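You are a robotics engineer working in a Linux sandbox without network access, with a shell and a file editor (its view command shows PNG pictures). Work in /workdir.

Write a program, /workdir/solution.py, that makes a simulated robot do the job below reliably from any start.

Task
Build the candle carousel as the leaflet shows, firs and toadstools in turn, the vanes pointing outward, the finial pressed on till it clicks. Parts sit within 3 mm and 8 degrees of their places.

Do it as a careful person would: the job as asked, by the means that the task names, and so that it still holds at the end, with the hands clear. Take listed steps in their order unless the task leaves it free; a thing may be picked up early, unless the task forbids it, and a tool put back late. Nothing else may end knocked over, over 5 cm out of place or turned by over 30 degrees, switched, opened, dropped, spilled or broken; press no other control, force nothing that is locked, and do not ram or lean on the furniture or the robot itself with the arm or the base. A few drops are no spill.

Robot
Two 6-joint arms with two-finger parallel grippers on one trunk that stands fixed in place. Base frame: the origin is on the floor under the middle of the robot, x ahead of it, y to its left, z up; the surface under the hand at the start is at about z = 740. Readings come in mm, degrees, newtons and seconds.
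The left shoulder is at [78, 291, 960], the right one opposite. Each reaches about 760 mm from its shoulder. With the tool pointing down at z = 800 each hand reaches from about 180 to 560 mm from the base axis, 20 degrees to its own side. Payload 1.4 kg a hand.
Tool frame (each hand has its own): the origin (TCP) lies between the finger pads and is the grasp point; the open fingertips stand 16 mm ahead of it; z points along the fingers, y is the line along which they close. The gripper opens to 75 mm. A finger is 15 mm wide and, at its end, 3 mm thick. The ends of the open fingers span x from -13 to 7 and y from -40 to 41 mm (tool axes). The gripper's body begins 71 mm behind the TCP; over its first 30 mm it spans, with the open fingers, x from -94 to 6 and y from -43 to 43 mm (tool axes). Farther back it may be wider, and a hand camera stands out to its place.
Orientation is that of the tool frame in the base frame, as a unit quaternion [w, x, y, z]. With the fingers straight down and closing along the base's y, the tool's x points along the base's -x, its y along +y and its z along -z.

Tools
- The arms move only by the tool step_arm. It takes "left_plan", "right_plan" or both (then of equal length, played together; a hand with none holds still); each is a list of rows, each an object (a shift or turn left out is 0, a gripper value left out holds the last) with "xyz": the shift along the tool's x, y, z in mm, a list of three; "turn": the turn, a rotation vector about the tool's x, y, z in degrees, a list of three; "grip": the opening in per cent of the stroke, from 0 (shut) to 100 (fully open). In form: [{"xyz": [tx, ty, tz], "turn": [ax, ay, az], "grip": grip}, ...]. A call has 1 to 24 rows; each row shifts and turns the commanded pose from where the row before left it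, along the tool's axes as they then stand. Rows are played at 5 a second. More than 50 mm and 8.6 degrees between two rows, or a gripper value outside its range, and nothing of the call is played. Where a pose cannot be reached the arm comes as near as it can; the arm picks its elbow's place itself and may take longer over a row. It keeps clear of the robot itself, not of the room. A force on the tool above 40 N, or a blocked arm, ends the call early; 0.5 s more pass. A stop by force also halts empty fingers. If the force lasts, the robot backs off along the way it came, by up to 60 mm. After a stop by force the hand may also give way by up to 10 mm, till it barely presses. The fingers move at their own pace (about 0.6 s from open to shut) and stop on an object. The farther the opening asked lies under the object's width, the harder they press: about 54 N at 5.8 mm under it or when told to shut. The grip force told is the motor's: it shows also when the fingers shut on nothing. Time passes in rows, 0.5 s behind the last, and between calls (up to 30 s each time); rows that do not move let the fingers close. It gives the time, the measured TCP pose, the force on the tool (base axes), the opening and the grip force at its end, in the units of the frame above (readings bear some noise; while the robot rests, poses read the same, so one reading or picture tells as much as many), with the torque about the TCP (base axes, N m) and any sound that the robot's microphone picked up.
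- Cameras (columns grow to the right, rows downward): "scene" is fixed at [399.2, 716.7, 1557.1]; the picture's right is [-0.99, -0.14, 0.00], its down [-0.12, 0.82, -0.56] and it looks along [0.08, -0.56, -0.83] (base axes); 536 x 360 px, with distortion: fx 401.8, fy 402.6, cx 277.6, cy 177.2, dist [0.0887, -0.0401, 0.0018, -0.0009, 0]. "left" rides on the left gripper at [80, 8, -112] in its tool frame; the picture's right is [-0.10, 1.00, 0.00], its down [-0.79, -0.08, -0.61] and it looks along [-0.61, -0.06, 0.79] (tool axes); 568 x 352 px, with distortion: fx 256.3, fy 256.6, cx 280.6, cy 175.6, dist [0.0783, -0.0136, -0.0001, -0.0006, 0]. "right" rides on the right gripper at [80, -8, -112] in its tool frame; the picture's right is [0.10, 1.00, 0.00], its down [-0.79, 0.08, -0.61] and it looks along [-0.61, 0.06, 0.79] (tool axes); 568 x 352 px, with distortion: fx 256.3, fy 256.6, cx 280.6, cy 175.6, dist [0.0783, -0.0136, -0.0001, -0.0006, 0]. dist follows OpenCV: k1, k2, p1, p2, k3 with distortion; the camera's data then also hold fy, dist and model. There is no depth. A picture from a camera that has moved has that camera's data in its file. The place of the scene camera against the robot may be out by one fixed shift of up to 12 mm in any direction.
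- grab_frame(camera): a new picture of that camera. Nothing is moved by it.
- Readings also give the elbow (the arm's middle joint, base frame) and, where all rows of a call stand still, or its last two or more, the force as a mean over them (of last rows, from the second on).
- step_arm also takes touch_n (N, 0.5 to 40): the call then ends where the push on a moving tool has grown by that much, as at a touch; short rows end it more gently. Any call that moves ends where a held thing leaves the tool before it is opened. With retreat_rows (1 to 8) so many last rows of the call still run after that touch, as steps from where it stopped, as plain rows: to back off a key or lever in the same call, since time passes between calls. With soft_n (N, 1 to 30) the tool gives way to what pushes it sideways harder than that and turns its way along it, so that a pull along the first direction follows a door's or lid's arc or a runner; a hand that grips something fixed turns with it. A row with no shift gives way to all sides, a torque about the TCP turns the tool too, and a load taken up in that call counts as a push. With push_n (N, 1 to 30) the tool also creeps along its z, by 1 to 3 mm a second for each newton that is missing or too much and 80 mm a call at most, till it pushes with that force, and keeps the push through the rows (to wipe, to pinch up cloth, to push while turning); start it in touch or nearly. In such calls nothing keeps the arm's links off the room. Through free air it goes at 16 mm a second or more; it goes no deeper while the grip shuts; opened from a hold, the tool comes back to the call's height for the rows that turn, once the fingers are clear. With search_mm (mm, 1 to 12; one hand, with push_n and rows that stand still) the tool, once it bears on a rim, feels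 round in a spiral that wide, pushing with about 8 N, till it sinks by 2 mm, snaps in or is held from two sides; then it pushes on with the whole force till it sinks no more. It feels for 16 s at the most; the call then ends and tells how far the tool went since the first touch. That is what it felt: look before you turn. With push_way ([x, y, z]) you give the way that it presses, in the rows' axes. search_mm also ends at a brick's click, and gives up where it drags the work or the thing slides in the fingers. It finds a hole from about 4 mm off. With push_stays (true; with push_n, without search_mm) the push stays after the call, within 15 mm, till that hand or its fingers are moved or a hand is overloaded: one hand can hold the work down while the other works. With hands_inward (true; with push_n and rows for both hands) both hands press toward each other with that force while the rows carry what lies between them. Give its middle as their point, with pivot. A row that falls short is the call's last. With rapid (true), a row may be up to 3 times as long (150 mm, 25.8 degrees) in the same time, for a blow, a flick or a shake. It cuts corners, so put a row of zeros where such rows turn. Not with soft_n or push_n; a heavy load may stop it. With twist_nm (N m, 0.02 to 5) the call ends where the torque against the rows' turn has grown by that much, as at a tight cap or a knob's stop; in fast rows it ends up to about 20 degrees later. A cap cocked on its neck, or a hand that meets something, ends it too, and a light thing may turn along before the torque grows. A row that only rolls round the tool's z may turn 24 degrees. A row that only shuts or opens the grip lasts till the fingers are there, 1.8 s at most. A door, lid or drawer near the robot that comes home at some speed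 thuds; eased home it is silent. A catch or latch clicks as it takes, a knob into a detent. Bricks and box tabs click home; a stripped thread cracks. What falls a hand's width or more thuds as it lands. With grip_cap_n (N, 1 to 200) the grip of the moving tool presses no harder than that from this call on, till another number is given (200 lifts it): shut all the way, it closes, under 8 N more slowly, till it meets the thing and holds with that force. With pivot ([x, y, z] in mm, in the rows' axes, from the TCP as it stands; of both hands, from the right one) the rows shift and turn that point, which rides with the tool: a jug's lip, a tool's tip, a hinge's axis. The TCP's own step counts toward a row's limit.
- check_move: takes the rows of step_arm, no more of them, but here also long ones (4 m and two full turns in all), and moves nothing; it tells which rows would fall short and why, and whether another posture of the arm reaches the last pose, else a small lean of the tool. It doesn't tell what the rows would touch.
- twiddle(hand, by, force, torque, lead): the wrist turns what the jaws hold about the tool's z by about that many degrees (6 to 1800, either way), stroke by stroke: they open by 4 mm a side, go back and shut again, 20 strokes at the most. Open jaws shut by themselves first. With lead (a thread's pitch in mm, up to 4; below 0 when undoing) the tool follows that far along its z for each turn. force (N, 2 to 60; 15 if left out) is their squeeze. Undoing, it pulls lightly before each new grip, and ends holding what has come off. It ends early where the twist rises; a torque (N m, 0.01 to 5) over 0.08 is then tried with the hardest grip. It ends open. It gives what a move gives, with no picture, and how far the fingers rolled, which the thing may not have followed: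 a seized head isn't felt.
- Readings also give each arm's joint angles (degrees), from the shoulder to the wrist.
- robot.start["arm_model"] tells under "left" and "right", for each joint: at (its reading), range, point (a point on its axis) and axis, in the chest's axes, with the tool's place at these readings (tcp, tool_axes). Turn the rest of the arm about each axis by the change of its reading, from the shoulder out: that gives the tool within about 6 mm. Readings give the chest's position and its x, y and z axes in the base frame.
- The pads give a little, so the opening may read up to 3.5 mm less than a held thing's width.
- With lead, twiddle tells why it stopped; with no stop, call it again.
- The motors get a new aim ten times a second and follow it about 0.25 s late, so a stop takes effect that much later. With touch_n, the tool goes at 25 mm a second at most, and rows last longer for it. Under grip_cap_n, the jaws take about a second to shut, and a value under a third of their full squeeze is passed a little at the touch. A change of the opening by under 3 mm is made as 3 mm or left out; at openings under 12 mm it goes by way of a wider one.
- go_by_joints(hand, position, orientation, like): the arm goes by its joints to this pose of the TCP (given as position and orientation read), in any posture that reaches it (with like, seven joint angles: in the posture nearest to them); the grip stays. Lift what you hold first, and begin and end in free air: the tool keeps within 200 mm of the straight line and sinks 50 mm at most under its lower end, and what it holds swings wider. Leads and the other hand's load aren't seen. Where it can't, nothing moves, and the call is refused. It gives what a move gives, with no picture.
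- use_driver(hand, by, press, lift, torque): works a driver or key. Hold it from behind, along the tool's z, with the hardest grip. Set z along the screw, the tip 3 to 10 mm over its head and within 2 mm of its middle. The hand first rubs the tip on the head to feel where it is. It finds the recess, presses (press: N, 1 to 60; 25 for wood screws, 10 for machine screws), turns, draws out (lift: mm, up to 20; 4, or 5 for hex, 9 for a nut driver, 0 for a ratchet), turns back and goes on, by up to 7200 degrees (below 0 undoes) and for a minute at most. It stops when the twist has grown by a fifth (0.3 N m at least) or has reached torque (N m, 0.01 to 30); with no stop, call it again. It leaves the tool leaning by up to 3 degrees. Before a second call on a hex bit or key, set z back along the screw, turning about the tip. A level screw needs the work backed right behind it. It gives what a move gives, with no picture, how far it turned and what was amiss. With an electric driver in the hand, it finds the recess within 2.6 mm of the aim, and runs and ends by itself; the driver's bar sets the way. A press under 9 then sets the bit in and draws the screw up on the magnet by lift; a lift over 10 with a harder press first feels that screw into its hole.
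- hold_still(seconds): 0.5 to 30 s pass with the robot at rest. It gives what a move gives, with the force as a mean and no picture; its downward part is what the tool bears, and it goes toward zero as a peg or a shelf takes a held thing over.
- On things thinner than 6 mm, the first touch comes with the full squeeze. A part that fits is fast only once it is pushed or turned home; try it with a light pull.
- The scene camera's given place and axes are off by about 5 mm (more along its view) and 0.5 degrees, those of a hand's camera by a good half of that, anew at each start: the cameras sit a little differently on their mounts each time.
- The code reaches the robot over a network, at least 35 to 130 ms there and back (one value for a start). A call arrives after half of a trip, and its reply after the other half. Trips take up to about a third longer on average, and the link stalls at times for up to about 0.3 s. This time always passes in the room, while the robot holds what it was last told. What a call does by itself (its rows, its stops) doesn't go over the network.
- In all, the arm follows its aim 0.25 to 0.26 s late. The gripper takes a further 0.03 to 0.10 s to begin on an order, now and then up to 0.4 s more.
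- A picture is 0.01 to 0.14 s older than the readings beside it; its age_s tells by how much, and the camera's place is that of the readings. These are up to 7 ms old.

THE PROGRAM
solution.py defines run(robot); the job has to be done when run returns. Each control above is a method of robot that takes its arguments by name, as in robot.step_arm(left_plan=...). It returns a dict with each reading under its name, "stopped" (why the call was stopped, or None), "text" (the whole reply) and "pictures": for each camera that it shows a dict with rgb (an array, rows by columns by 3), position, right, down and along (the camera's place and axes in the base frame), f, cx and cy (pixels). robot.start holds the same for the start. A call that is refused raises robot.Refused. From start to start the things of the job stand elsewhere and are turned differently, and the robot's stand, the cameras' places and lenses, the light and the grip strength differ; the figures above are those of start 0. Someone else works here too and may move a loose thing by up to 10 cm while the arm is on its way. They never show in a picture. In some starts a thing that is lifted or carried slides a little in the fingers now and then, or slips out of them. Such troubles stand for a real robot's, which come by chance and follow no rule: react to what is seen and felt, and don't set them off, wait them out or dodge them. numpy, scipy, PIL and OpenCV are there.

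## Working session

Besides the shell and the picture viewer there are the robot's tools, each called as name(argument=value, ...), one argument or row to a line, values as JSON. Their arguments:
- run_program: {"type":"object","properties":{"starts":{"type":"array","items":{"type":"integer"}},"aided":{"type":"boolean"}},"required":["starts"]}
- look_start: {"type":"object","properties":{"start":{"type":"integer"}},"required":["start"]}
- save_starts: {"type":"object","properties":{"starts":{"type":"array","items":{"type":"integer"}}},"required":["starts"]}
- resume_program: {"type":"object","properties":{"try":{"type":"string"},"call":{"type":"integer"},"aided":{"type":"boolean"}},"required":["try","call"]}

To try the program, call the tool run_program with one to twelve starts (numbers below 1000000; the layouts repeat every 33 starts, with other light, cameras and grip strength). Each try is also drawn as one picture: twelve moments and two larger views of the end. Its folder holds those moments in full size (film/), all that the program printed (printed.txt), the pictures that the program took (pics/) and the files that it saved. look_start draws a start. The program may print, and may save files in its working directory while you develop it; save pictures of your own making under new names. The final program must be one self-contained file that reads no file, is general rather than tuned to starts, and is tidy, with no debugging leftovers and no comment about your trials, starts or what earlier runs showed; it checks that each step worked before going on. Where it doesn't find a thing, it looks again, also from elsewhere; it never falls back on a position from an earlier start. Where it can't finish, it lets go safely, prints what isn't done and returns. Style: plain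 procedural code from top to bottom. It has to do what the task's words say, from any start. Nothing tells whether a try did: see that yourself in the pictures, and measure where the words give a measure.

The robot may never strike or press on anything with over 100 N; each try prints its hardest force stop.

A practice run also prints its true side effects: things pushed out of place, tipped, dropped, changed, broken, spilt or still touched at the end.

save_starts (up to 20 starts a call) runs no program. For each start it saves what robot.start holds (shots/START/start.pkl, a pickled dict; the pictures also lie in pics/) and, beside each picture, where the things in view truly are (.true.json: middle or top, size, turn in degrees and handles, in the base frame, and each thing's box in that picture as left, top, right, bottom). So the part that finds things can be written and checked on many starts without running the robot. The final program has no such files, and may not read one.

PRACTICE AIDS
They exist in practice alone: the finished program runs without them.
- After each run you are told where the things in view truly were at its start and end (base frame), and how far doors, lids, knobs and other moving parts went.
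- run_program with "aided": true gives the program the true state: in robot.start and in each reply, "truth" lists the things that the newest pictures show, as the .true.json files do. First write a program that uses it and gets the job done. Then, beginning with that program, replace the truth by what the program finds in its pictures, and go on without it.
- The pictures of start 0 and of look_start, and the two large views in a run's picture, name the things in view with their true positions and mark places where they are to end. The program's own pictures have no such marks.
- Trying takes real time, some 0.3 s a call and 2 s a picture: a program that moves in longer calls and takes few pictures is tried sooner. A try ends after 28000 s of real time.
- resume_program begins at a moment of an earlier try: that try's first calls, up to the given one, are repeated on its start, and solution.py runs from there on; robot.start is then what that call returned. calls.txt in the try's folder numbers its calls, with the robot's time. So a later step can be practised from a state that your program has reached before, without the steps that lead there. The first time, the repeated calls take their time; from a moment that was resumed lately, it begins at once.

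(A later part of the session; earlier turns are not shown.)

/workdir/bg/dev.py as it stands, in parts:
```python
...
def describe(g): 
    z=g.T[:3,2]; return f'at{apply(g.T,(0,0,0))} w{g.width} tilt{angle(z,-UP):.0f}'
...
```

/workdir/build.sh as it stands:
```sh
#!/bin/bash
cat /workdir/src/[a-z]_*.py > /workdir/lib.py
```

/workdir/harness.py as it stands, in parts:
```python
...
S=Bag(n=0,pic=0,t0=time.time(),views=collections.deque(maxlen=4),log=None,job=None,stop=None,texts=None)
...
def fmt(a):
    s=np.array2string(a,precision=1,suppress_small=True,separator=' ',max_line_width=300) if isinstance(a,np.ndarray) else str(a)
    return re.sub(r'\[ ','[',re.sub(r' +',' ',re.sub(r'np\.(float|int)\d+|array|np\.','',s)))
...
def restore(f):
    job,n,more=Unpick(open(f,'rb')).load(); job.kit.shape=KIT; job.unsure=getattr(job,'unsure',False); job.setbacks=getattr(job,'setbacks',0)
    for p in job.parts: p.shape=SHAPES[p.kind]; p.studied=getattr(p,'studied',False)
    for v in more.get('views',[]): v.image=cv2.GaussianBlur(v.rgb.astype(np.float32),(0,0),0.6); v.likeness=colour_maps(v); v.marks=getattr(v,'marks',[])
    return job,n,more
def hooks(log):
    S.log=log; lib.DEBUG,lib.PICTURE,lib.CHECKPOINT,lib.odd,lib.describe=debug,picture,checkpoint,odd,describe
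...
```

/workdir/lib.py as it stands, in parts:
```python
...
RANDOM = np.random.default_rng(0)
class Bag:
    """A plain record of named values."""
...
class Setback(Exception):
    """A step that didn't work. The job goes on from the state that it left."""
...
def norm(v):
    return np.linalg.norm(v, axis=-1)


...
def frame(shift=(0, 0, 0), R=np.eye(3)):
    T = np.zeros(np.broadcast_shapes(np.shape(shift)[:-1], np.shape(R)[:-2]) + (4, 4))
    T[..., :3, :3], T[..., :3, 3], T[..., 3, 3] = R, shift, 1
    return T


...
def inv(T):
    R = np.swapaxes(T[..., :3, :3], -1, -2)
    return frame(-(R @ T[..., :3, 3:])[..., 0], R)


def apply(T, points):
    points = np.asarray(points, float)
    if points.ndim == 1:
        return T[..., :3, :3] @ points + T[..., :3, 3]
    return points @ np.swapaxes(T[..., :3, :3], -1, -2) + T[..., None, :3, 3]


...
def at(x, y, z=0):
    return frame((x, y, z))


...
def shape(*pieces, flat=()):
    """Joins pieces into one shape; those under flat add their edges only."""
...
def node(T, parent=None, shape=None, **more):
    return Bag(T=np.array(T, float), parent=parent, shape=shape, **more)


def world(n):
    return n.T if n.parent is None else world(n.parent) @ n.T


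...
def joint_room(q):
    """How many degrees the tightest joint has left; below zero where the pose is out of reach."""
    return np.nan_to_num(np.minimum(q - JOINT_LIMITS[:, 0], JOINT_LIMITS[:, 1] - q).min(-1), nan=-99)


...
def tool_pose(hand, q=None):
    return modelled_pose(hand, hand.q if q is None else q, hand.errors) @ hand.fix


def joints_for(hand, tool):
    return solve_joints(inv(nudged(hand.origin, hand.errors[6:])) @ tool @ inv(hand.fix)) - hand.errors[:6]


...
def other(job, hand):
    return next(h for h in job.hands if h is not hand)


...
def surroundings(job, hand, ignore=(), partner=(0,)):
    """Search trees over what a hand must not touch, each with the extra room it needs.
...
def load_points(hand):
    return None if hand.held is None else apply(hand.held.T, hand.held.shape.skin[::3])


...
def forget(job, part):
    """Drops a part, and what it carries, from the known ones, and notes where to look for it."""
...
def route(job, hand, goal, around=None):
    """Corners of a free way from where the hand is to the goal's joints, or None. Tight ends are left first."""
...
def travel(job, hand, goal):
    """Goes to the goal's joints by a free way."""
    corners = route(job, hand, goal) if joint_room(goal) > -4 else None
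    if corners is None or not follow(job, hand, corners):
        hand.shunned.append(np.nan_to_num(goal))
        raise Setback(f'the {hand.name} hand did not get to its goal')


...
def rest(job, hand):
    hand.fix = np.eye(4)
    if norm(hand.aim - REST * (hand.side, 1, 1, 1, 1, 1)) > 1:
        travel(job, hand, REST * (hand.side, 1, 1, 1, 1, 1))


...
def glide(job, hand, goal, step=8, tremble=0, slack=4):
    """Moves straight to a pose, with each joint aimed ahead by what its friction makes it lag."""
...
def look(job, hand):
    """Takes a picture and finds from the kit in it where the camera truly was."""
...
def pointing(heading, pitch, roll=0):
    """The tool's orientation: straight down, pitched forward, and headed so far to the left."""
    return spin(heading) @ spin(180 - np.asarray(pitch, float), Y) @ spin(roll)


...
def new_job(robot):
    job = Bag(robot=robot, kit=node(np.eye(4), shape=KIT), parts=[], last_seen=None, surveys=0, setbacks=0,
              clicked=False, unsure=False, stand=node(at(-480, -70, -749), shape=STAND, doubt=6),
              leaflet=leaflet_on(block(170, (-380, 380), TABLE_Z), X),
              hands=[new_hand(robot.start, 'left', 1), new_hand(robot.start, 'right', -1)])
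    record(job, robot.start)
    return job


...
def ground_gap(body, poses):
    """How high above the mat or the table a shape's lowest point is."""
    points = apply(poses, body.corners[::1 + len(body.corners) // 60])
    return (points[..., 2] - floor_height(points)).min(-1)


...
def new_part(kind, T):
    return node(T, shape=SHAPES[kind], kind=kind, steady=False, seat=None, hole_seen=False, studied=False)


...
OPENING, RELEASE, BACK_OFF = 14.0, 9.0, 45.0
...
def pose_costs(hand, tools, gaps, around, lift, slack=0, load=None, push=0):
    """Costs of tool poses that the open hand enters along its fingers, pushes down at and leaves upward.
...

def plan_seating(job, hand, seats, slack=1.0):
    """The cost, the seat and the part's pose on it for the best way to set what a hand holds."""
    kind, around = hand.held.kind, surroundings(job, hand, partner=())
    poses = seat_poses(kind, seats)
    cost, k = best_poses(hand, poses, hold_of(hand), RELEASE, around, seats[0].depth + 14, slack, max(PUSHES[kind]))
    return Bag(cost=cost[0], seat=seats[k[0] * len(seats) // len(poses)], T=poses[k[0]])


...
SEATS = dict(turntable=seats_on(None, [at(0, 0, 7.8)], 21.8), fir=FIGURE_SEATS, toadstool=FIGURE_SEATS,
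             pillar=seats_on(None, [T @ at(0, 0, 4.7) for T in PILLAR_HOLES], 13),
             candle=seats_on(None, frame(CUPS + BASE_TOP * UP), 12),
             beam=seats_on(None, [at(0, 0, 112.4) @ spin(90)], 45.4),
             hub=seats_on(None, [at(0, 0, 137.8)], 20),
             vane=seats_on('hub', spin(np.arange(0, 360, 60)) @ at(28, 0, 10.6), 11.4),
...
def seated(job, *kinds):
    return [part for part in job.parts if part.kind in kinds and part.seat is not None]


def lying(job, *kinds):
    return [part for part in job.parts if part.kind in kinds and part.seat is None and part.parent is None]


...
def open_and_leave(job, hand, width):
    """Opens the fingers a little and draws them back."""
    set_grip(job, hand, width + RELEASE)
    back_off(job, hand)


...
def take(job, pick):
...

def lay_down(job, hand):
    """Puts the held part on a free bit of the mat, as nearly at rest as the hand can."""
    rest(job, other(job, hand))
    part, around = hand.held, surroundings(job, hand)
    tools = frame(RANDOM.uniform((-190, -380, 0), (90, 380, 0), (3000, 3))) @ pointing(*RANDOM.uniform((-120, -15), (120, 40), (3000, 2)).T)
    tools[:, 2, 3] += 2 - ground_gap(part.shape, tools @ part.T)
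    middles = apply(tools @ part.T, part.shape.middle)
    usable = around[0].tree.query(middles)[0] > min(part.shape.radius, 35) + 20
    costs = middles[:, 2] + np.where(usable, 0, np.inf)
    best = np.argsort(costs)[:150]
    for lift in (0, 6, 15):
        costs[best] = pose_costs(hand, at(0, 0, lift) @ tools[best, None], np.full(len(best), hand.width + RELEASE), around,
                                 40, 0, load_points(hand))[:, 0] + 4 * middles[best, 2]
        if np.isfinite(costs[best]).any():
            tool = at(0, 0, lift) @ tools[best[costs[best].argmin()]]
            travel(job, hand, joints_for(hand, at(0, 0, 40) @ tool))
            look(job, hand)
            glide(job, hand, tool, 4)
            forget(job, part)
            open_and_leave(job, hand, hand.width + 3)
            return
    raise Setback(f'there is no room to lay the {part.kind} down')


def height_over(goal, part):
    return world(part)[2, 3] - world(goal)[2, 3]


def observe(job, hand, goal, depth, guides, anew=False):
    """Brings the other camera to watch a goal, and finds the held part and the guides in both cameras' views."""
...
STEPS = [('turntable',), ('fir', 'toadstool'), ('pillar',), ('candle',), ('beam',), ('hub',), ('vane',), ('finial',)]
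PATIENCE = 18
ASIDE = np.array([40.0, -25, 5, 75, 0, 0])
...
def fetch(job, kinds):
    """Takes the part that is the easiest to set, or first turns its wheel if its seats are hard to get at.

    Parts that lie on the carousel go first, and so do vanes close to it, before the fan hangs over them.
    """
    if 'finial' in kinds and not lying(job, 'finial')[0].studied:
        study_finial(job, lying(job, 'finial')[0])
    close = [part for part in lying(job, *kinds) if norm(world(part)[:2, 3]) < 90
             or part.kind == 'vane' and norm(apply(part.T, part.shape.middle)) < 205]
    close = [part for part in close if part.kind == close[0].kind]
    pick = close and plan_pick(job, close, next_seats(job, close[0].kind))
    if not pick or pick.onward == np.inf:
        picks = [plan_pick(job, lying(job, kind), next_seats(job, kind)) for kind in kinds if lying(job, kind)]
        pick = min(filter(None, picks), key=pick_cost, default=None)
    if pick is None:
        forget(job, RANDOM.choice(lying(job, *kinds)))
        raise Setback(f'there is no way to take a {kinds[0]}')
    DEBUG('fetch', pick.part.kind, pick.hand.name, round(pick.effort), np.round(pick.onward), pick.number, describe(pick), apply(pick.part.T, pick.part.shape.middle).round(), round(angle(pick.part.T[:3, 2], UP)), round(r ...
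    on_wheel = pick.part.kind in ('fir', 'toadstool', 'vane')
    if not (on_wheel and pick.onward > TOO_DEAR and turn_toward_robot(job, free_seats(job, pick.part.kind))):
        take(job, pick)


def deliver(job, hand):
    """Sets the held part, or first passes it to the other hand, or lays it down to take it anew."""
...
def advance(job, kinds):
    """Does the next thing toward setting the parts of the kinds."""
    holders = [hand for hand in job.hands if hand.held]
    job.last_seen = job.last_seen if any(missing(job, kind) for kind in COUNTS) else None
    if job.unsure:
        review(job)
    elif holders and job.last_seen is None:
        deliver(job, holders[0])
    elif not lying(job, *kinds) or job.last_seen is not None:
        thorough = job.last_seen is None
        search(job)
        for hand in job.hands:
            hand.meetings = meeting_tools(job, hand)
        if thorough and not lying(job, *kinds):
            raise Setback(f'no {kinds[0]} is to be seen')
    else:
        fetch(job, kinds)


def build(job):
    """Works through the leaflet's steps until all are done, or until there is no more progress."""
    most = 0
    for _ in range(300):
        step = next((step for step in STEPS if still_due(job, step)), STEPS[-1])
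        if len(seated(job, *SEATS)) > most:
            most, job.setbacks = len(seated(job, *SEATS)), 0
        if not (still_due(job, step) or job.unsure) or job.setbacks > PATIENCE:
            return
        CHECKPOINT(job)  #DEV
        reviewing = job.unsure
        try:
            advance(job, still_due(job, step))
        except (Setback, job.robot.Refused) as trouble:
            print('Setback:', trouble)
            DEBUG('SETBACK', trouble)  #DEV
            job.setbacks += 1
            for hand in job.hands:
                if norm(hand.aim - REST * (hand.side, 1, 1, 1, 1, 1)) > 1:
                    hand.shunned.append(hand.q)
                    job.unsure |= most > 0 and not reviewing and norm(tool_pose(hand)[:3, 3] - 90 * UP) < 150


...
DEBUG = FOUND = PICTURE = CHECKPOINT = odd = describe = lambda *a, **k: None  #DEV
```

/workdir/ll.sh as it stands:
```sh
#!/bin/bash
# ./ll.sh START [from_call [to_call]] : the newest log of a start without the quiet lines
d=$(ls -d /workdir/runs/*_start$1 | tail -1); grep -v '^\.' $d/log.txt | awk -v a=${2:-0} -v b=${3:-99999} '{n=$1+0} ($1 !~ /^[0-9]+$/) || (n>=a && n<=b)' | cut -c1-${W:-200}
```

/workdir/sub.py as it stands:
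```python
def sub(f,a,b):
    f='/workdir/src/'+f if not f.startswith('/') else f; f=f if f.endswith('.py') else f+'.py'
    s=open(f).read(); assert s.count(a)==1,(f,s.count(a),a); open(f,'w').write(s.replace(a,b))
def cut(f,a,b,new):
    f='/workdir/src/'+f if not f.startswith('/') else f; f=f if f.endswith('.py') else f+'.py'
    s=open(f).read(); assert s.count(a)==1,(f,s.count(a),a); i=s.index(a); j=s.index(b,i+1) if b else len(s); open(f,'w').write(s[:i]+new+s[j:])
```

View /workdir/v/a.png

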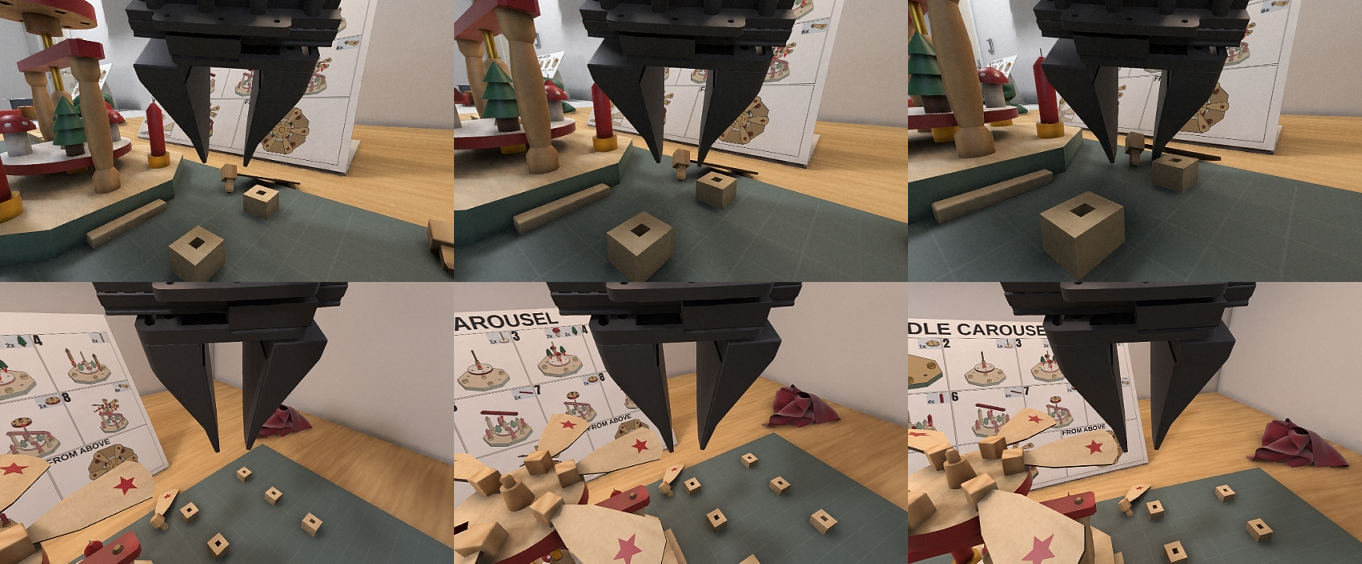

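```bash
cd /workdir; export OMP_NUM_THREADS=1 OPENBLAS_NUM_THREADS=1; cat > tq.py <<'E'
from harness import *
hooks(open('/dev/null','w'))
best={}
for d in sorted(glob.glob('runs/02[2-9]_start*')):
    c=sorted(glob.glob(d+'/ck*.pkl'))
    if len(c)>5: best[int(d.split('start')[1])%33]=c[1]
def effort(job,part):
    for picker,slack in ((exact_picks,0),(skewed_picks,0),(exact_picks,2),(skewed_picks,2),(skewed_picks,3)):
        P=[p for h in job.hands for p in picker(h,part,surroundings(job,h,[part],partner=()),slack)]
        e=min([p.effort+6*slack for p in P],default=np.inf)
        yield e
def eff(job,part):
    m=np.inf
    for e in effort(job,part):
        m=min(m,e)
        if m<25: break
    return m
for L in sorted(best)[int(sys.argv[1])::2]:
    job,_,_=restore(best[L]); P=[p for p in job.parts if p.kind in('vane','finial','hub','beam')]
    e0=[eff(job,p) for p in P]
    job.parts=P+[new_part(k,T) for k in ('turntable','pillar','candle','beam','hub') for T in SEATS[k].poses]
    e1=[eff(job,p) for p in P]
    print(L,[(p.kind,fmt(apply(p.T,p.shape.middle).round()),round(min(a,999)),round(min(b,999))) for p,a,b in zip(P,e0,e1) if b>25],flush=True)
E
(python tq.py 0 > o1.txt & python tq.py 1 > o2.txt; wait); sort -n o1.txt o2.txt | tr -d "'" | grep -v "\[\]$"; cat o1.txt o2.txt | wc -l
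```

```text
1 [(vane, [-97. -303. 10.], 28, 29)]
2 [(beam, [-124. 412. -1.], 35, 37)]
3 [(vane, [103. -147. 2.], 4, 39)]
8 [(vane, [-79. -338. 10.], 28, 29), (vane, [108. -143. 2.], 14, 55)]
11 [(vane, [-15. -338. 10.], 28, 27)]
18 [(vane, [109. -355. 10.], 34, 34)]
25 [(vane, [-50. -342. 10.], 28, 29), (vane, [133. -164. -0.], 17, 33)]
31 [(vane, [67. -215. 8.], 29, 30), (vane, [124. -271. 4.], 34, 36)]
14
```

```bash
cd /workdir; export OMP_NUM_THREADS=1 OPENBLAS_NUM_THREADS=1; cat > e.py <<'E'
from sub import *
cut('j_steps','def lay_down(job, hand):','def height_over','''def lay_down(job, hand):
    """Puts the held part on a free bit of the mat, well away from the carousel and as nearly at rest as the hand can."""
    rest(job, other(job, hand))
    part, around = hand.held, surroundings(job, hand)
    x, y, *attitude = RANDOM.uniform((-190, -380, -120, -15, -20), (90, 380, 120, 55, 20), (12000, 5)).T
    tools = frame(np.c_[x, y, 0 * x]) @ pointing(*attitude)
    tools[:, 2, 3] += 2 - ground_gap(part.shape, tools @ part.T)
    tools = tools[joint_room(joints_for(hand, tools)) > 4]
    middles, size = apply(tools @ part.T, part.shape.middle), min(part.shape.radius, 40)
    crowding = np.maximum(0, size + 35 - around[0].tree.query(middles)[0])
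    wishes = (3 * middles[:, 2] + 1.5 * crowding + 0.3 * np.maximum(0, 190 - norm(middles[:, :2]))
              + 0.3 * np.maximum(0, abs(middles[:, :2] + (80, 0)) - (100, 350)).sum(1))
    best = np.argsort(wishes)[:300]
    for lift in (0, 6, 15):
        lifted = at(0, 0, lift) @ tools[best]
        costs = wishes[best] + pose_costs(hand, lifted[:, None], np.full(len(best), hand.width + RELEASE), around,
                                          40, 0, load_points(hand))[:, 0]
        if np.isfinite(costs).any():
            DEBUG('lay', part.kind, lift, middles[best[costs.argmin()]], round(costs.min()), crowding[best[costs.argmin()]].round())  #DEV
            travel(job, hand, joints_for(hand, at(0, 0, 40) @ lifted[costs.argmin()]))
            look(job, hand)
            glide(job, hand, lifted[costs.argmin()], 4)
            forget(job, part)
            open_and_leave(job, hand, hand.width + 3)
            return
    raise Setback(f'there is no room to lay the {part.kind} down')


''')
sub('h_plan','''def plan_seating(''','''def easiest_pick(job, part):
    picks = [pick for picker in (exact_picks, skewed_picks) for hand in job.hands
             for pick in picker(hand, part, surroundings(job, hand, [part], partner=()), 0)]
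    return min(picks, key=lambda pick: pick.effort, default=Bag(effort=np.inf))


def plan_early_pick(job):
    """A pick for a vane that would be much harder to get at with the carousel standing before it, or None."""
    carousel = [new_part(kind, T) for kind, row in SEATS.items() if row.carrier is None for T in row.poses]
    later = Bag(**{**vars(job), 'parts': job.parts + carousel})
    for vane in lying(job, 'vane'):
        if apply(vane.T, vane.shape.middle)[0] > 50:
            pick = easiest_pick(job, vane)
            if easiest_pick(later, vane).effort > max(28, pick.effort + 10):
                return pick
    return None


def plan_seating(''')
sub('k_run','''    if 'finial' in kinds and not''','''    early = plan_early_pick(job) if job.setbacks < 5 and job.early_picks < 4 and not seated(job, *SEATS) else None
    if early:
        DEBUG('fetch early', early.hand.name, round(early.effort), describe(early), apply(early.part.T, early.part.shape.middle).round())  #DEV
        job.early_picks += 1
        take(job, early)
        return
    if 'finial' in kinds and not''')
sub('k_run','''job.setbacks < 5 and job.early_picks < 4''','''job.early_picks < 4''')
sub('k_run','''    Parts that lie on the carousel go first, and so do vanes close to it, before the fan hangs over them.
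''','''    Vanes behind the bare base are moved before the building begins. Of the parts that are due, those on the carousel
    go first, and so do vanes close to it, before the fan hangs over them.
''')
sub('k_run','''        deliver(job, holders[0])
''','''        due = holders[0].held.kind in kinds or holders[0].held.kind == 'vane' and seated(job, 'hub')
        (deliver if due else lay_down)(job, holders[0])
''')
sub('k_run','PATIENCE = 18','PATIENCE = 25')
sub('k_run','range(300)','range(350)')
sub('f_look','surveys=0, setbacks=0,','surveys=0, setbacks=0, early_picks=0,')
E
python e.py; ./build.sh; sed -i "s/job.setbacks=getattr(job,'setbacks',0)/job.setbacks=getattr(job,'setbacks',0); job.early_picks=getattr(job,'early_picks',0)/" harness.py; cat > t.py <<'E'
from harness import *
hooks(sys.stdout)
class Stop(Exception): pass
def travel_(job,hand,goal): print('  route',route(job,hand,goal) is not None); raise Stop
for s in (135,140,157,163):
    job,_,_=restore(sorted(glob.glob(f'runs/029_start{s}/ck*.pkl'))[1]); S.job=job
    t=time.time(); pk=plan_early_pick(job); print(s,pk and (pk.hand.name,round(pk.effort),describe(pk)),round(time.time()-t))
    if pk:
        h=pk.hand; h.q=h.aim=joints_for(h,at(0,0,35)@world(pk.part)@pk.T); h.tool=node(tool_pose(h)); pk.part.T,pk.part.parent=inv(pk.T),h.tool; h.held=pk.part; h.width=h.gap=pk.width
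        lib.travel=travel_; lib.rest=lambda *a:None
        try: lib.lay_down(job,h)
        except Stop: pass
E
python t.py
```

```text
135 ('left', 4, 'at[-7.66  0.   28.93] w11.6 tilt50') 4
 0 lay vane 0 [-144.1 411.3 6.7] 41 0.0
. 0 route 0.25 False [15. 15.] 1 3 1
  route True
140 ('left', 14, 'at[-7.66  0.   28.93] w11.6 tilt50') 4
 0 lay vane 0 [-170.2 -406.6 7.2] 40 0.0
. 0 route 0.25 False [15. 15.] 1 2 1
  route True
157 ('left', 17, 'at[ 51.84 -15.3   12.95] w2.0 tilt114') 17
 0 lay vane 0 [-147.1 185.2 17.5] 67 7.0
. 0 route 0.25 False [15. 15.] 1 1 1
  route True
163 ('right', 39, 'at[36.35 -8.68 16.92] w4.415270044665519 tilt103') 5
 0 lay vane 0 [-167.5 -275. 15.3] 75 17.0
. 0 route 0.25 False [15. 15.] 1 1 1
  route True
```

```bash
cd /workdir; W=170 ./ll.sh 161 | grep -B12 -m1 "SETBACK it is not" | cut -c1-150; W=170 ./ll.sh 135 | grep -B7 -m1 "SETBACK the candle" | cut -c1-150;  grep -h "review" runs/029_*/log.txt | cut -c1-330 | head -8
```

```text
 234 weak fir 0.35 128
 240 reached fir 0.9 [0.7 -0.3 1.3]
 243 hold fir [(0.33)] 112 23.0 0 [1.7 0.4 -0.4 0.5 -4.2 0.4]
 243 find_held [(0.29), (0.32), (0.32), (0.26)] 0.4 0 [1.4 1.6 2.3 15.6 -10.5 -11.8]
 243 -- 319s cpu84 486MB 4 seated
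 244 hold fir [(0.41)] 105 23.0 0 [0.5 -0. -0.7 -0.7 -0.3 -0.7]
 244 find_held [(0.39), (0.32), (0.31)] 0.42 0 [0.9 0. -1.3 -1.2 -0.1 -1.1]
 249 hold fir [(0.36), (0.23)] 211 23.0 0 [-0.1 -0.1 0.4 -0.3 -0.2 -0.3]
 249 find_held [(0.3), (0.22)] 0.3 0 [-0.2 -0.1 0.6 -0.3 -0.1 -0.2]
 249 find_held [(0.31), (0.2), (0.16)] 0.31 0 [-0. -0.1 -0. -0.7 0.7 -0.6]
 249 hold fir [(0.38), (0.22)] 212 23.0 0 [0. 0. 0.1 0.2 -0.2 0.2]
 249 find_held [(0.3), (0.2)] 0.3 0 [-0. 0.1 0.1 0.2 -0.4 0.3]
 255 SETBACK it is not to be seen how the fir sits in the hand
 394 entry [-1. 0.5 -4.8] [1.6 -0.2 0.6]
 398 hold candle [(0.61), (0.46)] 89 12.6 6 [-0. -0. -0.1 -0. 0.1 -0. ]
 398 pushed 3 [0.9 -1.1 5.3 1.1 0.8 0. ] [2.7 -0.3 4. ] False [-7. 59. -39. 61. -7. 4.]
 401 hold candle [(0.47), (0.46)] 94 12.6 7 [0.1 -0.1 0.2 -0.1 -0.1 0. ]
 401 pushed 6 [1.1 -1. 5.2 1. 0.7 0.1] [-6.9 0.9 1.5] False [-7. 59. -39. 61. -7. 4.]
 404 hold candle [(0.58), (0.46)] 93 12.6 7 [-0.2 0.1 -0.1 0. 0.1 -0. ]
 404 pushed 9 [1.3 -0.7 5.3 1. 0.7 0.1] [-6.2 1.8 1.3] False [-7. 59. -39. 61. -7. 4.]
 406 SETBACK the candle does not go home
 1387 review 8 can 0.86/179 can 0.83/147 can 0.84/100 can 0.81/156 pil 0.70/298 pil 0.69/246 toa 0.76/280 toa 0.74/145 fir 0.61/135 fir 0.61/348 fin 0.76/183 van 0.72/556 van 0.69/923 van 0.65/848 van 0.62/754 van 0.69/884 tur 0.65/890 hub 0.72/531 bea 0.74/612 van 0.71/1217
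 415 review 4 pil 0.79/254 pil 0.70/340 toa 0.78/151 toa 0.80/132 fir 0.74/175 fir 0.75/230 tur 0.75/733
 1188 review 6 can 0.84/138 can 0.82/99 can 0.81/73 can 0.72/51 pil 0.73/241 pil 0.70/215 toa 0.69/216 toa 0.73/116 fir 0.59/241 fir 0.65/270 fin 0.71/128 van 0.59/631 van 0.65/744 van 0.65/676 van 0.64/698 van 0.60/469 tur 0.64/734 hub 0.69/331 bea 0.73/498 van 0.59/343
 637 review 4 can 0.88/130 can 0.91/93 can 0.90/97 can 0.91/132 pil 0.81/292 pil 0.81/355 toa 0.83/166 toa 0.82/98 fir 0.80/232 fir 0.77/130 tur 0.75/630
 1089 review 4 can 0.87/73 can 0.88/22 >> 0.91/88 can 0.88/32 can 0.88/116 pil 0.79/180 pil 0.78/128 toa 0.76/102 toa 0.82/29 fir 0.73/71 fir 0.70/203 van 0.73/518 van 0.75/270 van 0.80/559 tur 0.75/382 hub 0.79/473 bea 0.85/411 van 0.80/562
 1107 review 8 can 0.84/221 can 0.90/91 can 0.90/98 can 0.92/193 pil 0.80/335 pil 0.76/367 toa 0.81/263 toa 0.81/106 fir 0.75/315 fir 0.73/337 van 0.73/1019 van 0.75/672 van 0.79/934 tur 0.75/880 hub 0.80/847 bea 0.85/850 van 0.78/968
 1260 review 8 can 0.83/198 can 0.89/87 can 0.91/55 can 0.91/264 pil 0.81/405 pil 0.74/407 toa 0.80/266 toa 0.84/51 fir 0.78/228 fir 0.75/409 van 0.74/542 van 0.76/462 van 0.79/948 tur 0.75/881 hub 0.78/679 bea 0.86/885 van 0.75/1013 van 0.80/828
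 1579 review 8 can 0.84/179 can 0.94/77 can 0.91/104 can 0.91/150 pil 0.81/263 pil 0.72/361 toa 0.81/296 toa 0.82/71 fir 0.73/246 fir 0.75/398 fin 0.80/182 van 0.70/544 van 0.75/758 van 0.74/879 tur 0.72/916 hub 0.77/463 bea 0.85/834 van 0.73/629 van 0.76/1030 van 0.79/930
```

```bash
cd /workdir; export OMP_NUM_THREADS=1 OPENBLAS_NUM_THREADS=1; cat > e.py <<'E'
from sub import *
sub('j_steps','''              + 0.3 * np.maximum(0, abs(middles[:, :2] + (80, 0)) - (100, 350)).sum(1))''','''              + np.maximum(0, abs(middles[:, :2] + (80, 0)) - (95, 355)).sum(1))''')
sub('h_plan','''            if easiest_pick(later, vane).effort > max(28, pick.effort + 10):''','''            if pick.effort < 25 and easiest_pick(later, vane).effort > max(28, pick.effort + 10):''')
E
python e.py; ./build.sh; python t.py; du -sh runs; df -h /workdir | tail -1
```

```text
135 ('left', 4, 'at[-7.66  0.   28.93] w11.6 tilt50') 5
 0 lay vane 0 [18. -345.7 10.9] 75 24.0
. 0 route 0.25 False [15. 15.] 1 2 1
  route True
140 ('left', 14, 'at[-7.66  0.   28.93] w11.6 tilt50') 4
 0 lay vane 0 [-130.9 -258.7 13.1] 70 19.0
. 0 route 0.25 False [15. 15.] 1 2 1
  route True
157 ('left', 17, 'at[ 51.84 -15.3   12.95] w2.0 tilt114') 17
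 0 lay vane 0 [-147.1 185.2 17.5] 67 7.0
. 0 route 0.25 False [15. 15.] 1 1 1
  route True
163 None 2
14G	runs
/dev/vda        252G   17G   65G  21% /
```

run_program(
  starts=[168,173,181,190,194,172,177],
)

```text
start 168: the program ran to its end; ended at 3142 s after 1573 calls; force stops 0; side effects: none; picture: runs/030_start168/film.png
truly, at the start (base frame, mm): spindle turntable middle [607.0, 421.0, 815.0], turned -6.0 degrees; fir figure middle [424.0, 512.0, 779.0], turned -90.0 degrees; toadstool figure middle [475.0, 480.0, 769.0], turned 3.0 degrees; fir figure middle [305.0, 381.0, 776.0], turned -146.0 degrees; toadstool figure middle [597.0, 507.0, 769.0], turned 45.0 degrees; turned pillar middle [524.0, 519.0, 810.0], turned -90.0 degrees; turned pillar middle [524.0, 463.0, 810.0], turned -90.0 degrees; top beam middle [306.0, 493.0, 753.0], turned -33.0 degrees; small candle middle [324.0, 241.0, 780.0], turned -90.0 degrees; small candle middle [324.0, 191.0, 780.0], turned -90.0 degrees; small candle middle [324.0, 141.0, 780.0], turned -90.0 degrees; small candle middle [324.0, 91.0, 780.0], turned -90.0 degrees; fan hub middle [314.0, -11.0, 773.0], turned 35.0 degrees; fan vane middle [424.0, -34.0, 764.0], turned -90.0 degrees; fan vane middle [490.0, -34.0, 764.0], turned -90.0 degrees; fan vane middle [590.0, 19.0, 751.0], turned -38.0 degrees
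truly, at the end (base frame, mm): spindle turntable middle [488.0, 165.0, 832.0], turned -1.0 degrees; fir figure middle [511.0, 142.0, 811.0], turned 178.0 degrees; toadstool figure middle [464.0, 143.0, 804.0], turned 45.0 degrees; fir figure middle [465.0, 189.0, 811.0], turned -72.0 degrees; turned pillar middle [488.0, 98.0, 814.0], turned -143.0 degrees; turned pillar middle [488.0, 234.0, 814.0], turned -109.0 degrees; top beam middle [488.0, 166.0, 866.0], turned 90.0 degrees; small candle middle [542.0, 219.0, 798.0], turned -89.0 degrees; small candle middle [542.0, 112.0, 798.0], turned -80.0 degrees; small candle middle [434.0, 112.0, 798.0], turned -99.0 degrees; small candle middle [434.0, 219.0, 798.0], turned -50.0 degrees; fan hub middle [487.0, 166.0, 911.0], turned 96.0 degrees; fan vane middle [494.0, 103.0, 911.0], turned -84.0 degrees; fan vane middle [545.0, 140.0, 911.0], turned -24.0 degrees; fan vane middle [538.0, 202.0, 911.0], turned 36.0 degrees; fan vane middle [436.0, 129.0, 911.0], turned -144.0 degrees
Setback: the hub is not in the left hand
Setback: the fingers did not close well on the vane
Setback: the fingers did not close well on the vane
Setback: the fingers did not close well on the vane
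Setback: the fingers did not close well on the vane
Setback: the fingers did not close well on the vane
The carousel is built.

start 173: the program ran to its end; ended at 2457 s after 1299 calls; force stops 0; side effects: none; picture: runs/030_start173/film.png
truly, at the start (base frame, mm): spindle turntable middle [574.0, 366.0, 824.0], turned -90.0 degrees; fir figure middle [523.0, 508.0, 776.0], turned -71.0 degrees; toadstool figure middle [427.0, 420.0, 769.0], turned 156.0 degrees; fir figure middle [371.0, 385.0, 776.0], turned 172.0 degrees; toadstool figure middle [350.0, 292.0, 769.0], turned -140.0 degrees; turned pillar middle [574.0, 519.0, 810.0], turned -90.0 degrees; turned pillar middle [574.0, 463.0, 810.0], turned -90.0 degrees; top beam middle [365.0, 520.0, 753.0], turned -51.0 degrees; small candle middle [374.0, 241.0, 780.0], turned -90.0 degrees; small candle middle [374.0, 191.0, 780.0], turned -90.0 degrees; small candle middle [374.0, 141.0, 780.0], turned -90.0 degrees; small candle middle [374.0, 91.0, 780.0], turned -90.0 degrees; fan hub middle [372.0, 11.0, 773.0], turned -171.0 degrees; fan vane middle [474.0, -34.0, 764.0], turned -90.0 degrees; fan vane middle [540.0, -34.0, 764.0], turned -90.0 degrees; fan vane middle [645.0, 23.0, 751.0], turned -34.0 degrees
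truly, at the end (base frame, mm): spindle turntable middle [538.0, 166.0, 832.0], turned -125.0 degrees; fir figure middle [544.0, 134.0, 811.0], turned -51.0 degrees; toadstool figure middle [570.0, 172.0, 803.0], turned 161.0 degrees; fir figure middle [532.0, 199.0, 811.0], turned -152.0 degrees; toadstool figure middle [506.0, 160.0, 804.0], turned -132.0 degrees; turned pillar middle [538.0, 98.0, 814.0], turned -125.0 degrees; turned pillar middle [538.0, 234.0, 814.0], turned -119.0 degrees; top beam middle [538.0, 166.0, 866.0], turned 90.0 degrees; small candle middle [484.0, 220.0, 798.0], turned -100.0 degrees; small candle middle [591.0, 112.0, 798.0], turned -58.0 degrees; small candle middle [592.0, 220.0, 798.0], turned -80.0 degrees; fan hub middle [538.0, 167.0, 911.0], turned -159.0 degrees; fan vane middle [587.0, 128.0, 913.0], turned -39.0 degrees; fan vane middle [528.0, 105.0, 914.0], turned -99.0 degrees; fan vane middle [597.0, 189.0, 910.0], turned 21.0 degrees; fan vane middle [548.0, 229.0, 909.0], turned 81.0 degrees
Setback: the right camera cannot see the place of the fir
Setback: the left hand cannot reach its goal
Setback: the left hand did not get to its goal
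Setback: the right camera cannot see the place of the vane
The carousel is built.

start 181: the program ran to its end; ended at 3389 s after 1683 calls; force stops 0; side effects: none; picture: runs/030_start181/film.png
truly, at the start (base frame, mm): spindle turntable middle [574.0, 166.0, 824.0], turned -90.0 degrees; fir figure middle [431.0, 311.0, 776.0], turned 154.0 degrees; toadstool figure middle [523.0, 241.0, 769.0], turned 176.0 degrees; fir figure middle [374.0, 345.0, 776.0], turned -80.0 degrees; toadstool figure middle [664.0, 218.0, 760.0], turned 118.0 degrees; turned pillar middle [574.0, 319.0, 810.0], turned -90.0 degrees; turned pillar middle [574.0, 263.0, 810.0], turned -90.0 degrees; top beam middle [367.0, 251.0, 753.0], turned -8.0 degrees; small candle middle [374.0, 41.0, 780.0], turned -90.0 degrees; small candle middle [374.0, -9.0, 780.0], turned -90.0 degrees; small candle middle [374.0, -59.0, 780.0], turned -90.0 degrees; small candle middle [374.0, -109.0, 780.0], turned -90.0 degrees; fan hub middle [355.0, -205.0, 773.0], turned 145.0 degrees; fan vane middle [335.0, -74.0, 759.0], turned -98.0 degrees; fan vane middle [480.0, -251.0, 759.0], turned -176.0 degrees; fan vane middle [669.0, -234.0, 755.0], turned -81.0 degrees
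truly, at the end (base frame, mm): spindle turntable middle [538.0, -34.0, 832.0], turned 167.0 degrees; fir figure middle [521.0, -6.0, 811.0], turned 64.0 degrees; toadstool figure middle [566.0, -16.0, 803.0], turned 79.0 degrees; fir figure middle [556.0, -62.0, 811.0], turned 160.0 degrees; toadstool figure middle [510.0, -51.0, 804.0], turned 78.0 degrees; turned pillar middle [538.0, 34.0, 814.0], turned -120.0 degrees; turned pillar middle [538.0, -102.0, 814.0], turned -95.0 degrees; top beam middle [538.0, -33.0, 866.0], turned 90.0 degrees; small candle middle [592.0, 20.0, 798.0], turned -124.0 degrees; small candle middle [484.0, -88.0, 798.0], turned -91.0 degrees; small candle middle [484.0, 20.0, 798.0], turned -69.0 degrees; small candle middle [591.0, -88.0, 798.0], turned -100.0 degrees; fan hub middle [539.0, -33.0, 911.0], turned 44.0 degrees; fan vane middle [585.0, 10.0, 910.0], turned 44.0 degrees; fan vane middle [479.0, -15.0, 912.0], turned 164.0 degrees; fan vane middle [494.0, -76.0, 912.0], turned -137.0 degrees
Setback: the left hand does not get round the vane
Setback: the left hand does not get round the vane
Setback: it is not to be seen how the finial sits in the hand
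The carousel is built.

start 190: the program ran to its end; ended at 2645 s after 1348 calls; force stops 0; side effects: none; picture: runs/030_start190/film.png
truly, at the start (base frame, mm): spindle turntable middle [576.0, 204.0, 824.0], turned -59.0 degrees; fir figure middle [392.0, 431.0, 767.0], turned 104.0 degrees; toadstool figure middle [488.0, 310.0, 769.0], turned 98.0 degrees; fir figure middle [399.0, 255.0, 776.0], turned -1.0 degrees; toadstool figure middle [282.0, 135.0, 769.0], turned 105.0 degrees; turned pillar middle [524.0, 369.0, 810.0], turned -90.0 degrees; turned pillar middle [524.0, 313.0, 810.0], turned -90.0 degrees; top beam middle [300.0, 367.0, 753.0], turned 111.0 degrees; small candle middle [324.0, 91.0, 780.0], turned -90.0 degrees; small candle middle [324.0, 41.0, 780.0], turned -90.0 degrees; small candle middle [324.0, -9.0, 780.0], turned -90.0 degrees; small candle middle [324.0, -59.0, 780.0], turned -90.0 degrees; fan hub middle [298.0, -165.0, 773.0], turned -69.0 degrees; fan vane middle [619.0, -147.0, 750.0], turned -117.0 degrees; fan vane middle [490.0, -184.0, 764.0], turned -90.0 degrees; fan vane middle [556.0, -184.0, 764.0], turned -90.0 degrees
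truly, at the end (base frame, mm): spindle turntable middle [488.0, 15.0, 832.0], turned -83.0 degrees; fir figure middle [508.0, 41.0, 811.0], turned -47.0 degrees; toadstool figure middle [462.0, 36.0, 804.0], turned 64.0 degrees; fir figure middle [468.0, -10.0, 811.0], turned 26.0 degrees; turned pillar middle [488.0, 84.0, 814.0], turned -130.0 degrees; turned pillar middle [488.0, -53.0, 814.0], turned -100.0 degrees; top beam middle [488.0, 16.0, 866.0], turned 90.0 degrees; small candle middle [541.0, 69.0, 798.0], turned -81.0 degrees; small candle middle [541.0, -38.0, 798.0], turned -111.0 degrees; small candle middle [434.0, 69.0, 798.0], turned -69.0 degrees; small candle middle [434.0, -38.0, 798.0], turned -89.0 degrees; fan hub middle [488.0, 15.0, 911.0], turned -40.0 degrees; fan vane middle [536.0, -26.0, 911.0], turned -40.0 degrees; fan vane middle [476.0, -47.0, 911.0], turned -100.0 degrees; fan vane middle [428.0, -7.0, 911.0], turned -160.0 degrees; fan vane middle [440.0, 56.0, 911.0], turned 140.0 degrees
Setback: the right camera cannot see the place of the fir
Setback: the fingers did not close well on the vane
Setback: the vane cannot be set from this grasp
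Setback: the vane cannot be set from this grasp
The carousel is built.

start 194: the program ran to its end; ended at 2535 s after 1325 calls; force stops 0; side effects: none; picture: runs/030_start194/film.png
truly, at the start (base frame, mm): spindle turntable middle [550.0, 146.0, 824.0], turned -107.0 degrees; fir figure middle [456.0, 339.0, 776.0], turned 135.0 degrees; toadstool figure middle [395.0, 198.0, 769.0], turned 131.0 degrees; fir figure middle [467.0, 250.0, 776.0], turned -18.0 degrees; toadstool figure middle [283.0, 86.0, 769.0], turned -147.0 degrees; turned pillar middle [524.0, 319.0, 810.0], turned -90.0 degrees; turned pillar middle [524.0, 263.0, 810.0], turned -90.0 degrees; top beam middle [325.0, 324.0, 753.0], turned 134.0 degrees; small candle middle [324.0, 41.0, 780.0], turned -90.0 degrees; small candle middle [324.0, -9.0, 780.0], turned -90.0 degrees; small candle middle [324.0, -59.0, 780.0], turned -90.0 degrees; small candle middle [324.0, -109.0, 780.0], turned -90.0 degrees; fan hub middle [313.0, -211.0, 773.0], turned 153.0 degrees; fan vane middle [424.0, -234.0, 764.0], turned -90.0 degrees; fan vane middle [490.0, -234.0, 764.0], turned -90.0 degrees; fan vane middle [607.0, -236.0, 755.0], turned -64.0 degrees
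truly, at the end (base frame, mm): spindle turntable middle [486.0, -33.0, 832.0], turned -123.0 degrees; fir figure middle [493.0, -66.0, 812.0], turned -118.0 degrees; toadstool figure middle [454.0, -41.0, 803.0], turned 136.0 degrees; fir figure middle [479.0, -2.0, 810.0], turned -75.0 degrees; toadstool figure middle [519.0, -27.0, 804.0], turned -118.0 degrees; turned pillar middle [487.0, 34.0, 814.0], turned -121.0 degrees; turned pillar middle [486.0, -102.0, 814.0], turned -100.0 degrees; top beam middle [485.0, -34.0, 867.0], turned 90.0 degrees; small candle middle [434.0, 19.0, 798.0], turned -100.0 degrees; small candle middle [434.0, -89.0, 798.0], turned -89.0 degrees; small candle middle [542.0, -88.0, 798.0], turned -109.0 degrees; small candle middle [542.0, 19.0, 798.0], turned -114.0 degrees; fan hub middle [483.0, -32.0, 911.0], turned -171.0 degrees; fan vane middle [460.0, -90.0, 912.0], turned -111.0 degrees; fan vane middle [522.0, -81.0, 915.0], turned -52.0 degrees; fan vane middle [506.0, 27.0, 911.0], turned 68.0 degrees
The carousel is built.

start 172: the program ran to its end; ended at 2106 s after 1100 calls; force stops 0; side effects: none; picture: runs/030_start172/film.png
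truly, at the start (base frame, mm): spindle turntable middle [474.0, 366.0, 824.0], turned -90.0 degrees; fir figure middle [336.0, 506.0, 776.0], turned -64.0 degrees; toadstool figure middle [331.0, 443.0, 769.0], turned 77.0 degrees; fir figure middle [410.0, 485.0, 776.0], turned -1.0 degrees; toadstool figure middle [562.0, 436.0, 760.0], turned -30.0 degrees; turned pillar middle [474.0, 519.0, 810.0], turned -90.0 degrees; turned pillar middle [474.0, 463.0, 810.0], turned -90.0 degrees; top beam middle [289.0, 431.0, 753.0], turned -90.0 degrees; small candle middle [274.0, 241.0, 780.0], turned -90.0 degrees; small candle middle [274.0, 191.0, 780.0], turned -90.0 degrees; small candle middle [274.0, 141.0, 780.0], turned -90.0 degrees; small candle middle [274.0, 91.0, 780.0], turned -90.0 degrees; fan hub middle [251.0, 16.0, 773.0], turned 51.0 degrees; fan vane middle [374.0, -34.0, 764.0], turned -90.0 degrees; fan vane middle [467.0, 6.0, 759.0], turned 74.0 degrees; fan vane middle [552.0, -30.0, 750.0], turned 124.0 degrees
truly, at the end (base frame, mm): spindle turntable middle [438.0, 167.0, 832.0], turned -108.0 degrees; toadstool figure middle [408.0, 151.0, 804.0], turned 29.0 degrees; fir figure middle [423.0, 196.0, 810.0], turned -86.0 degrees; toadstool figure middle [467.0, 181.0, 803.0], turned 46.0 degrees; turned pillar middle [437.0, 234.0, 814.0], turned -128.0 degrees; top beam middle [437.0, 166.0, 866.0], turned -90.0 degrees; small candle middle [384.0, 112.0, 798.0], turned -112.0 degrees; small candle middle [491.0, 112.0, 798.0], turned -80.0 degrees; small candle middle [384.0, 219.0, 798.0], turned -111.0 degrees; small candle middle [491.0, 220.0, 798.0], turned -61.0 degrees; fan hub middle [437.0, 168.0, 911.0], turned 118.0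 degrees; fan vane middle [500.0, 168.0, 914.0], turned 2.0 degrees; fan vane middle [374.0, 170.0, 910.0], turned 178.0 degrees; fan vane middle [552.0, -30.0, 750.0], turned 124.0 degrees; fan vane middle [264.0, -148.0, 759.0], turned 84.0 degrees; fan vane middle [470.0, 222.0, 910.0], turned 58.0 degrees
Setback: the right hand cannot reach its goal
Setback: the vane has slid, or its seat has turned away
Setback: there is no way to turn the hub
Setback: there is no way to turn the hub
Setback: there is no way to turn the hub
Setback: there is no way to turn the hub
Setback: there is no way to turn the hub
Setback: there is no way to turn the hub
Setback: there is no way to turn the hub
Setback: there is no way to turn the hub
Setback: there is no way to turn the hub
Setback: there is no way to turn the hub
Setback: there is no way to turn the hub
Setback: there is no way to turn the hub
Setback: there is no way to turn the hub
Setback: there is no way to turn the hub
Setback: there is no way to turn the hub
Setback: there is no way to turn the hub
Setback: there is no way to turn the hub
Setback: there is no way to turn the hub
Setback: there is no way to turn the hub
Setback: there is no way to turn the hub
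Setback: there is no way to turn the hub
Setback: there is no way to turn the hub
Setback: there is no way to turn the hub
Setback: there is no way to turn the hub
Not done: these parts are not in their places: {'vane': 2, 'finial': 1}

start 177: the program ran to its end; ended at 2778 s after 1431 calls; force stops 0; side effects: none; picture: runs/030_start177/film.png
truly, at the start (base frame, mm): spindle turntable middle [611.0, 205.0, 824.0], turned 120.0 degrees; fir figure middle [474.0, 398.0, 776.0], turned -118.0 degrees; toadstool figure middle [421.0, 501.0, 750.0], turned 174.0 degrees; fir figure middle [350.0, 294.0, 776.0], turned 72.0 degrees; toadstool figure middle [340.0, 353.0, 769.0], turned -69.0 degrees; turned pillar middle [574.0, 369.0, 810.0], turned -90.0 degrees; turned pillar middle [574.0, 313.0, 810.0], turned -90.0 degrees; top beam middle [389.0, 281.0, 753.0], turned -90.0 degrees; small candle middle [374.0, 91.0, 780.0], turned -90.0 degrees; small candle middle [374.0, 41.0, 780.0], turned -90.0 degrees; small candle middle [374.0, -9.0, 780.0], turned -90.0 degrees; small candle middle [374.0, -59.0, 780.0], turned -90.0 degrees; fan hub middle [297.0, -178.0, 765.0], turned 79.0 degrees; fan vane middle [450.0, -170.0, 759.0], turned -24.0 degrees; fan vane middle [540.0, -184.0, 764.0], turned -90.0 degrees; fan vane middle [606.0, -184.0, 764.0], turned -90.0 degrees
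truly, at the end (base frame, mm): spindle turntable middle [537.0, 15.0, 832.0], turned 14.0 degrees; fir figure middle [565.0, -1.0, 811.0], turned 108.0 degrees; toadstool figure middle [520.0, -13.0, 803.0], turned 93.0 degrees; fir figure middle [509.0, 32.0, 811.0], turned -41.0 degrees; toadstool figure middle [554.0, 43.0, 804.0], turned -148.0 degrees; turned pillar middle [538.0, -53.0, 814.0], turned -110.0 degrees; turned pillar middle [538.0, 84.0, 814.0], turned -121.0 degrees; top beam middle [538.0, 15.0, 866.0], turned 90.0 degrees; small candle middle [592.0, 69.0, 798.0], turned -114.0 degrees; small candle middle [484.0, -38.0, 798.0], turned -90.0 degrees; small candle middle [592.0, -38.0, 798.0], turned -31.0 degrees; small candle middle [484.0, 69.0, 798.0], turned -70.0 degrees; fan hub middle [536.0, 15.0, 911.0], turned 162.0 degrees; fan vane middle [523.0, 77.0, 911.0], turned 102.0 degrees; fan vane middle [596.0, -4.0, 912.0], turned -18.0 degrees; fan vane middle [549.0, -46.0, 912.0], turned -78.0 degrees
Setback: the left hand does not get round the toadstool
Setback: the left hand does not get round the toadstool
Setback: the fingers did not close well on the hub
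Setback: the hub does not go home
Setback: the left hand does not get round the vane
The carousel is built.
```

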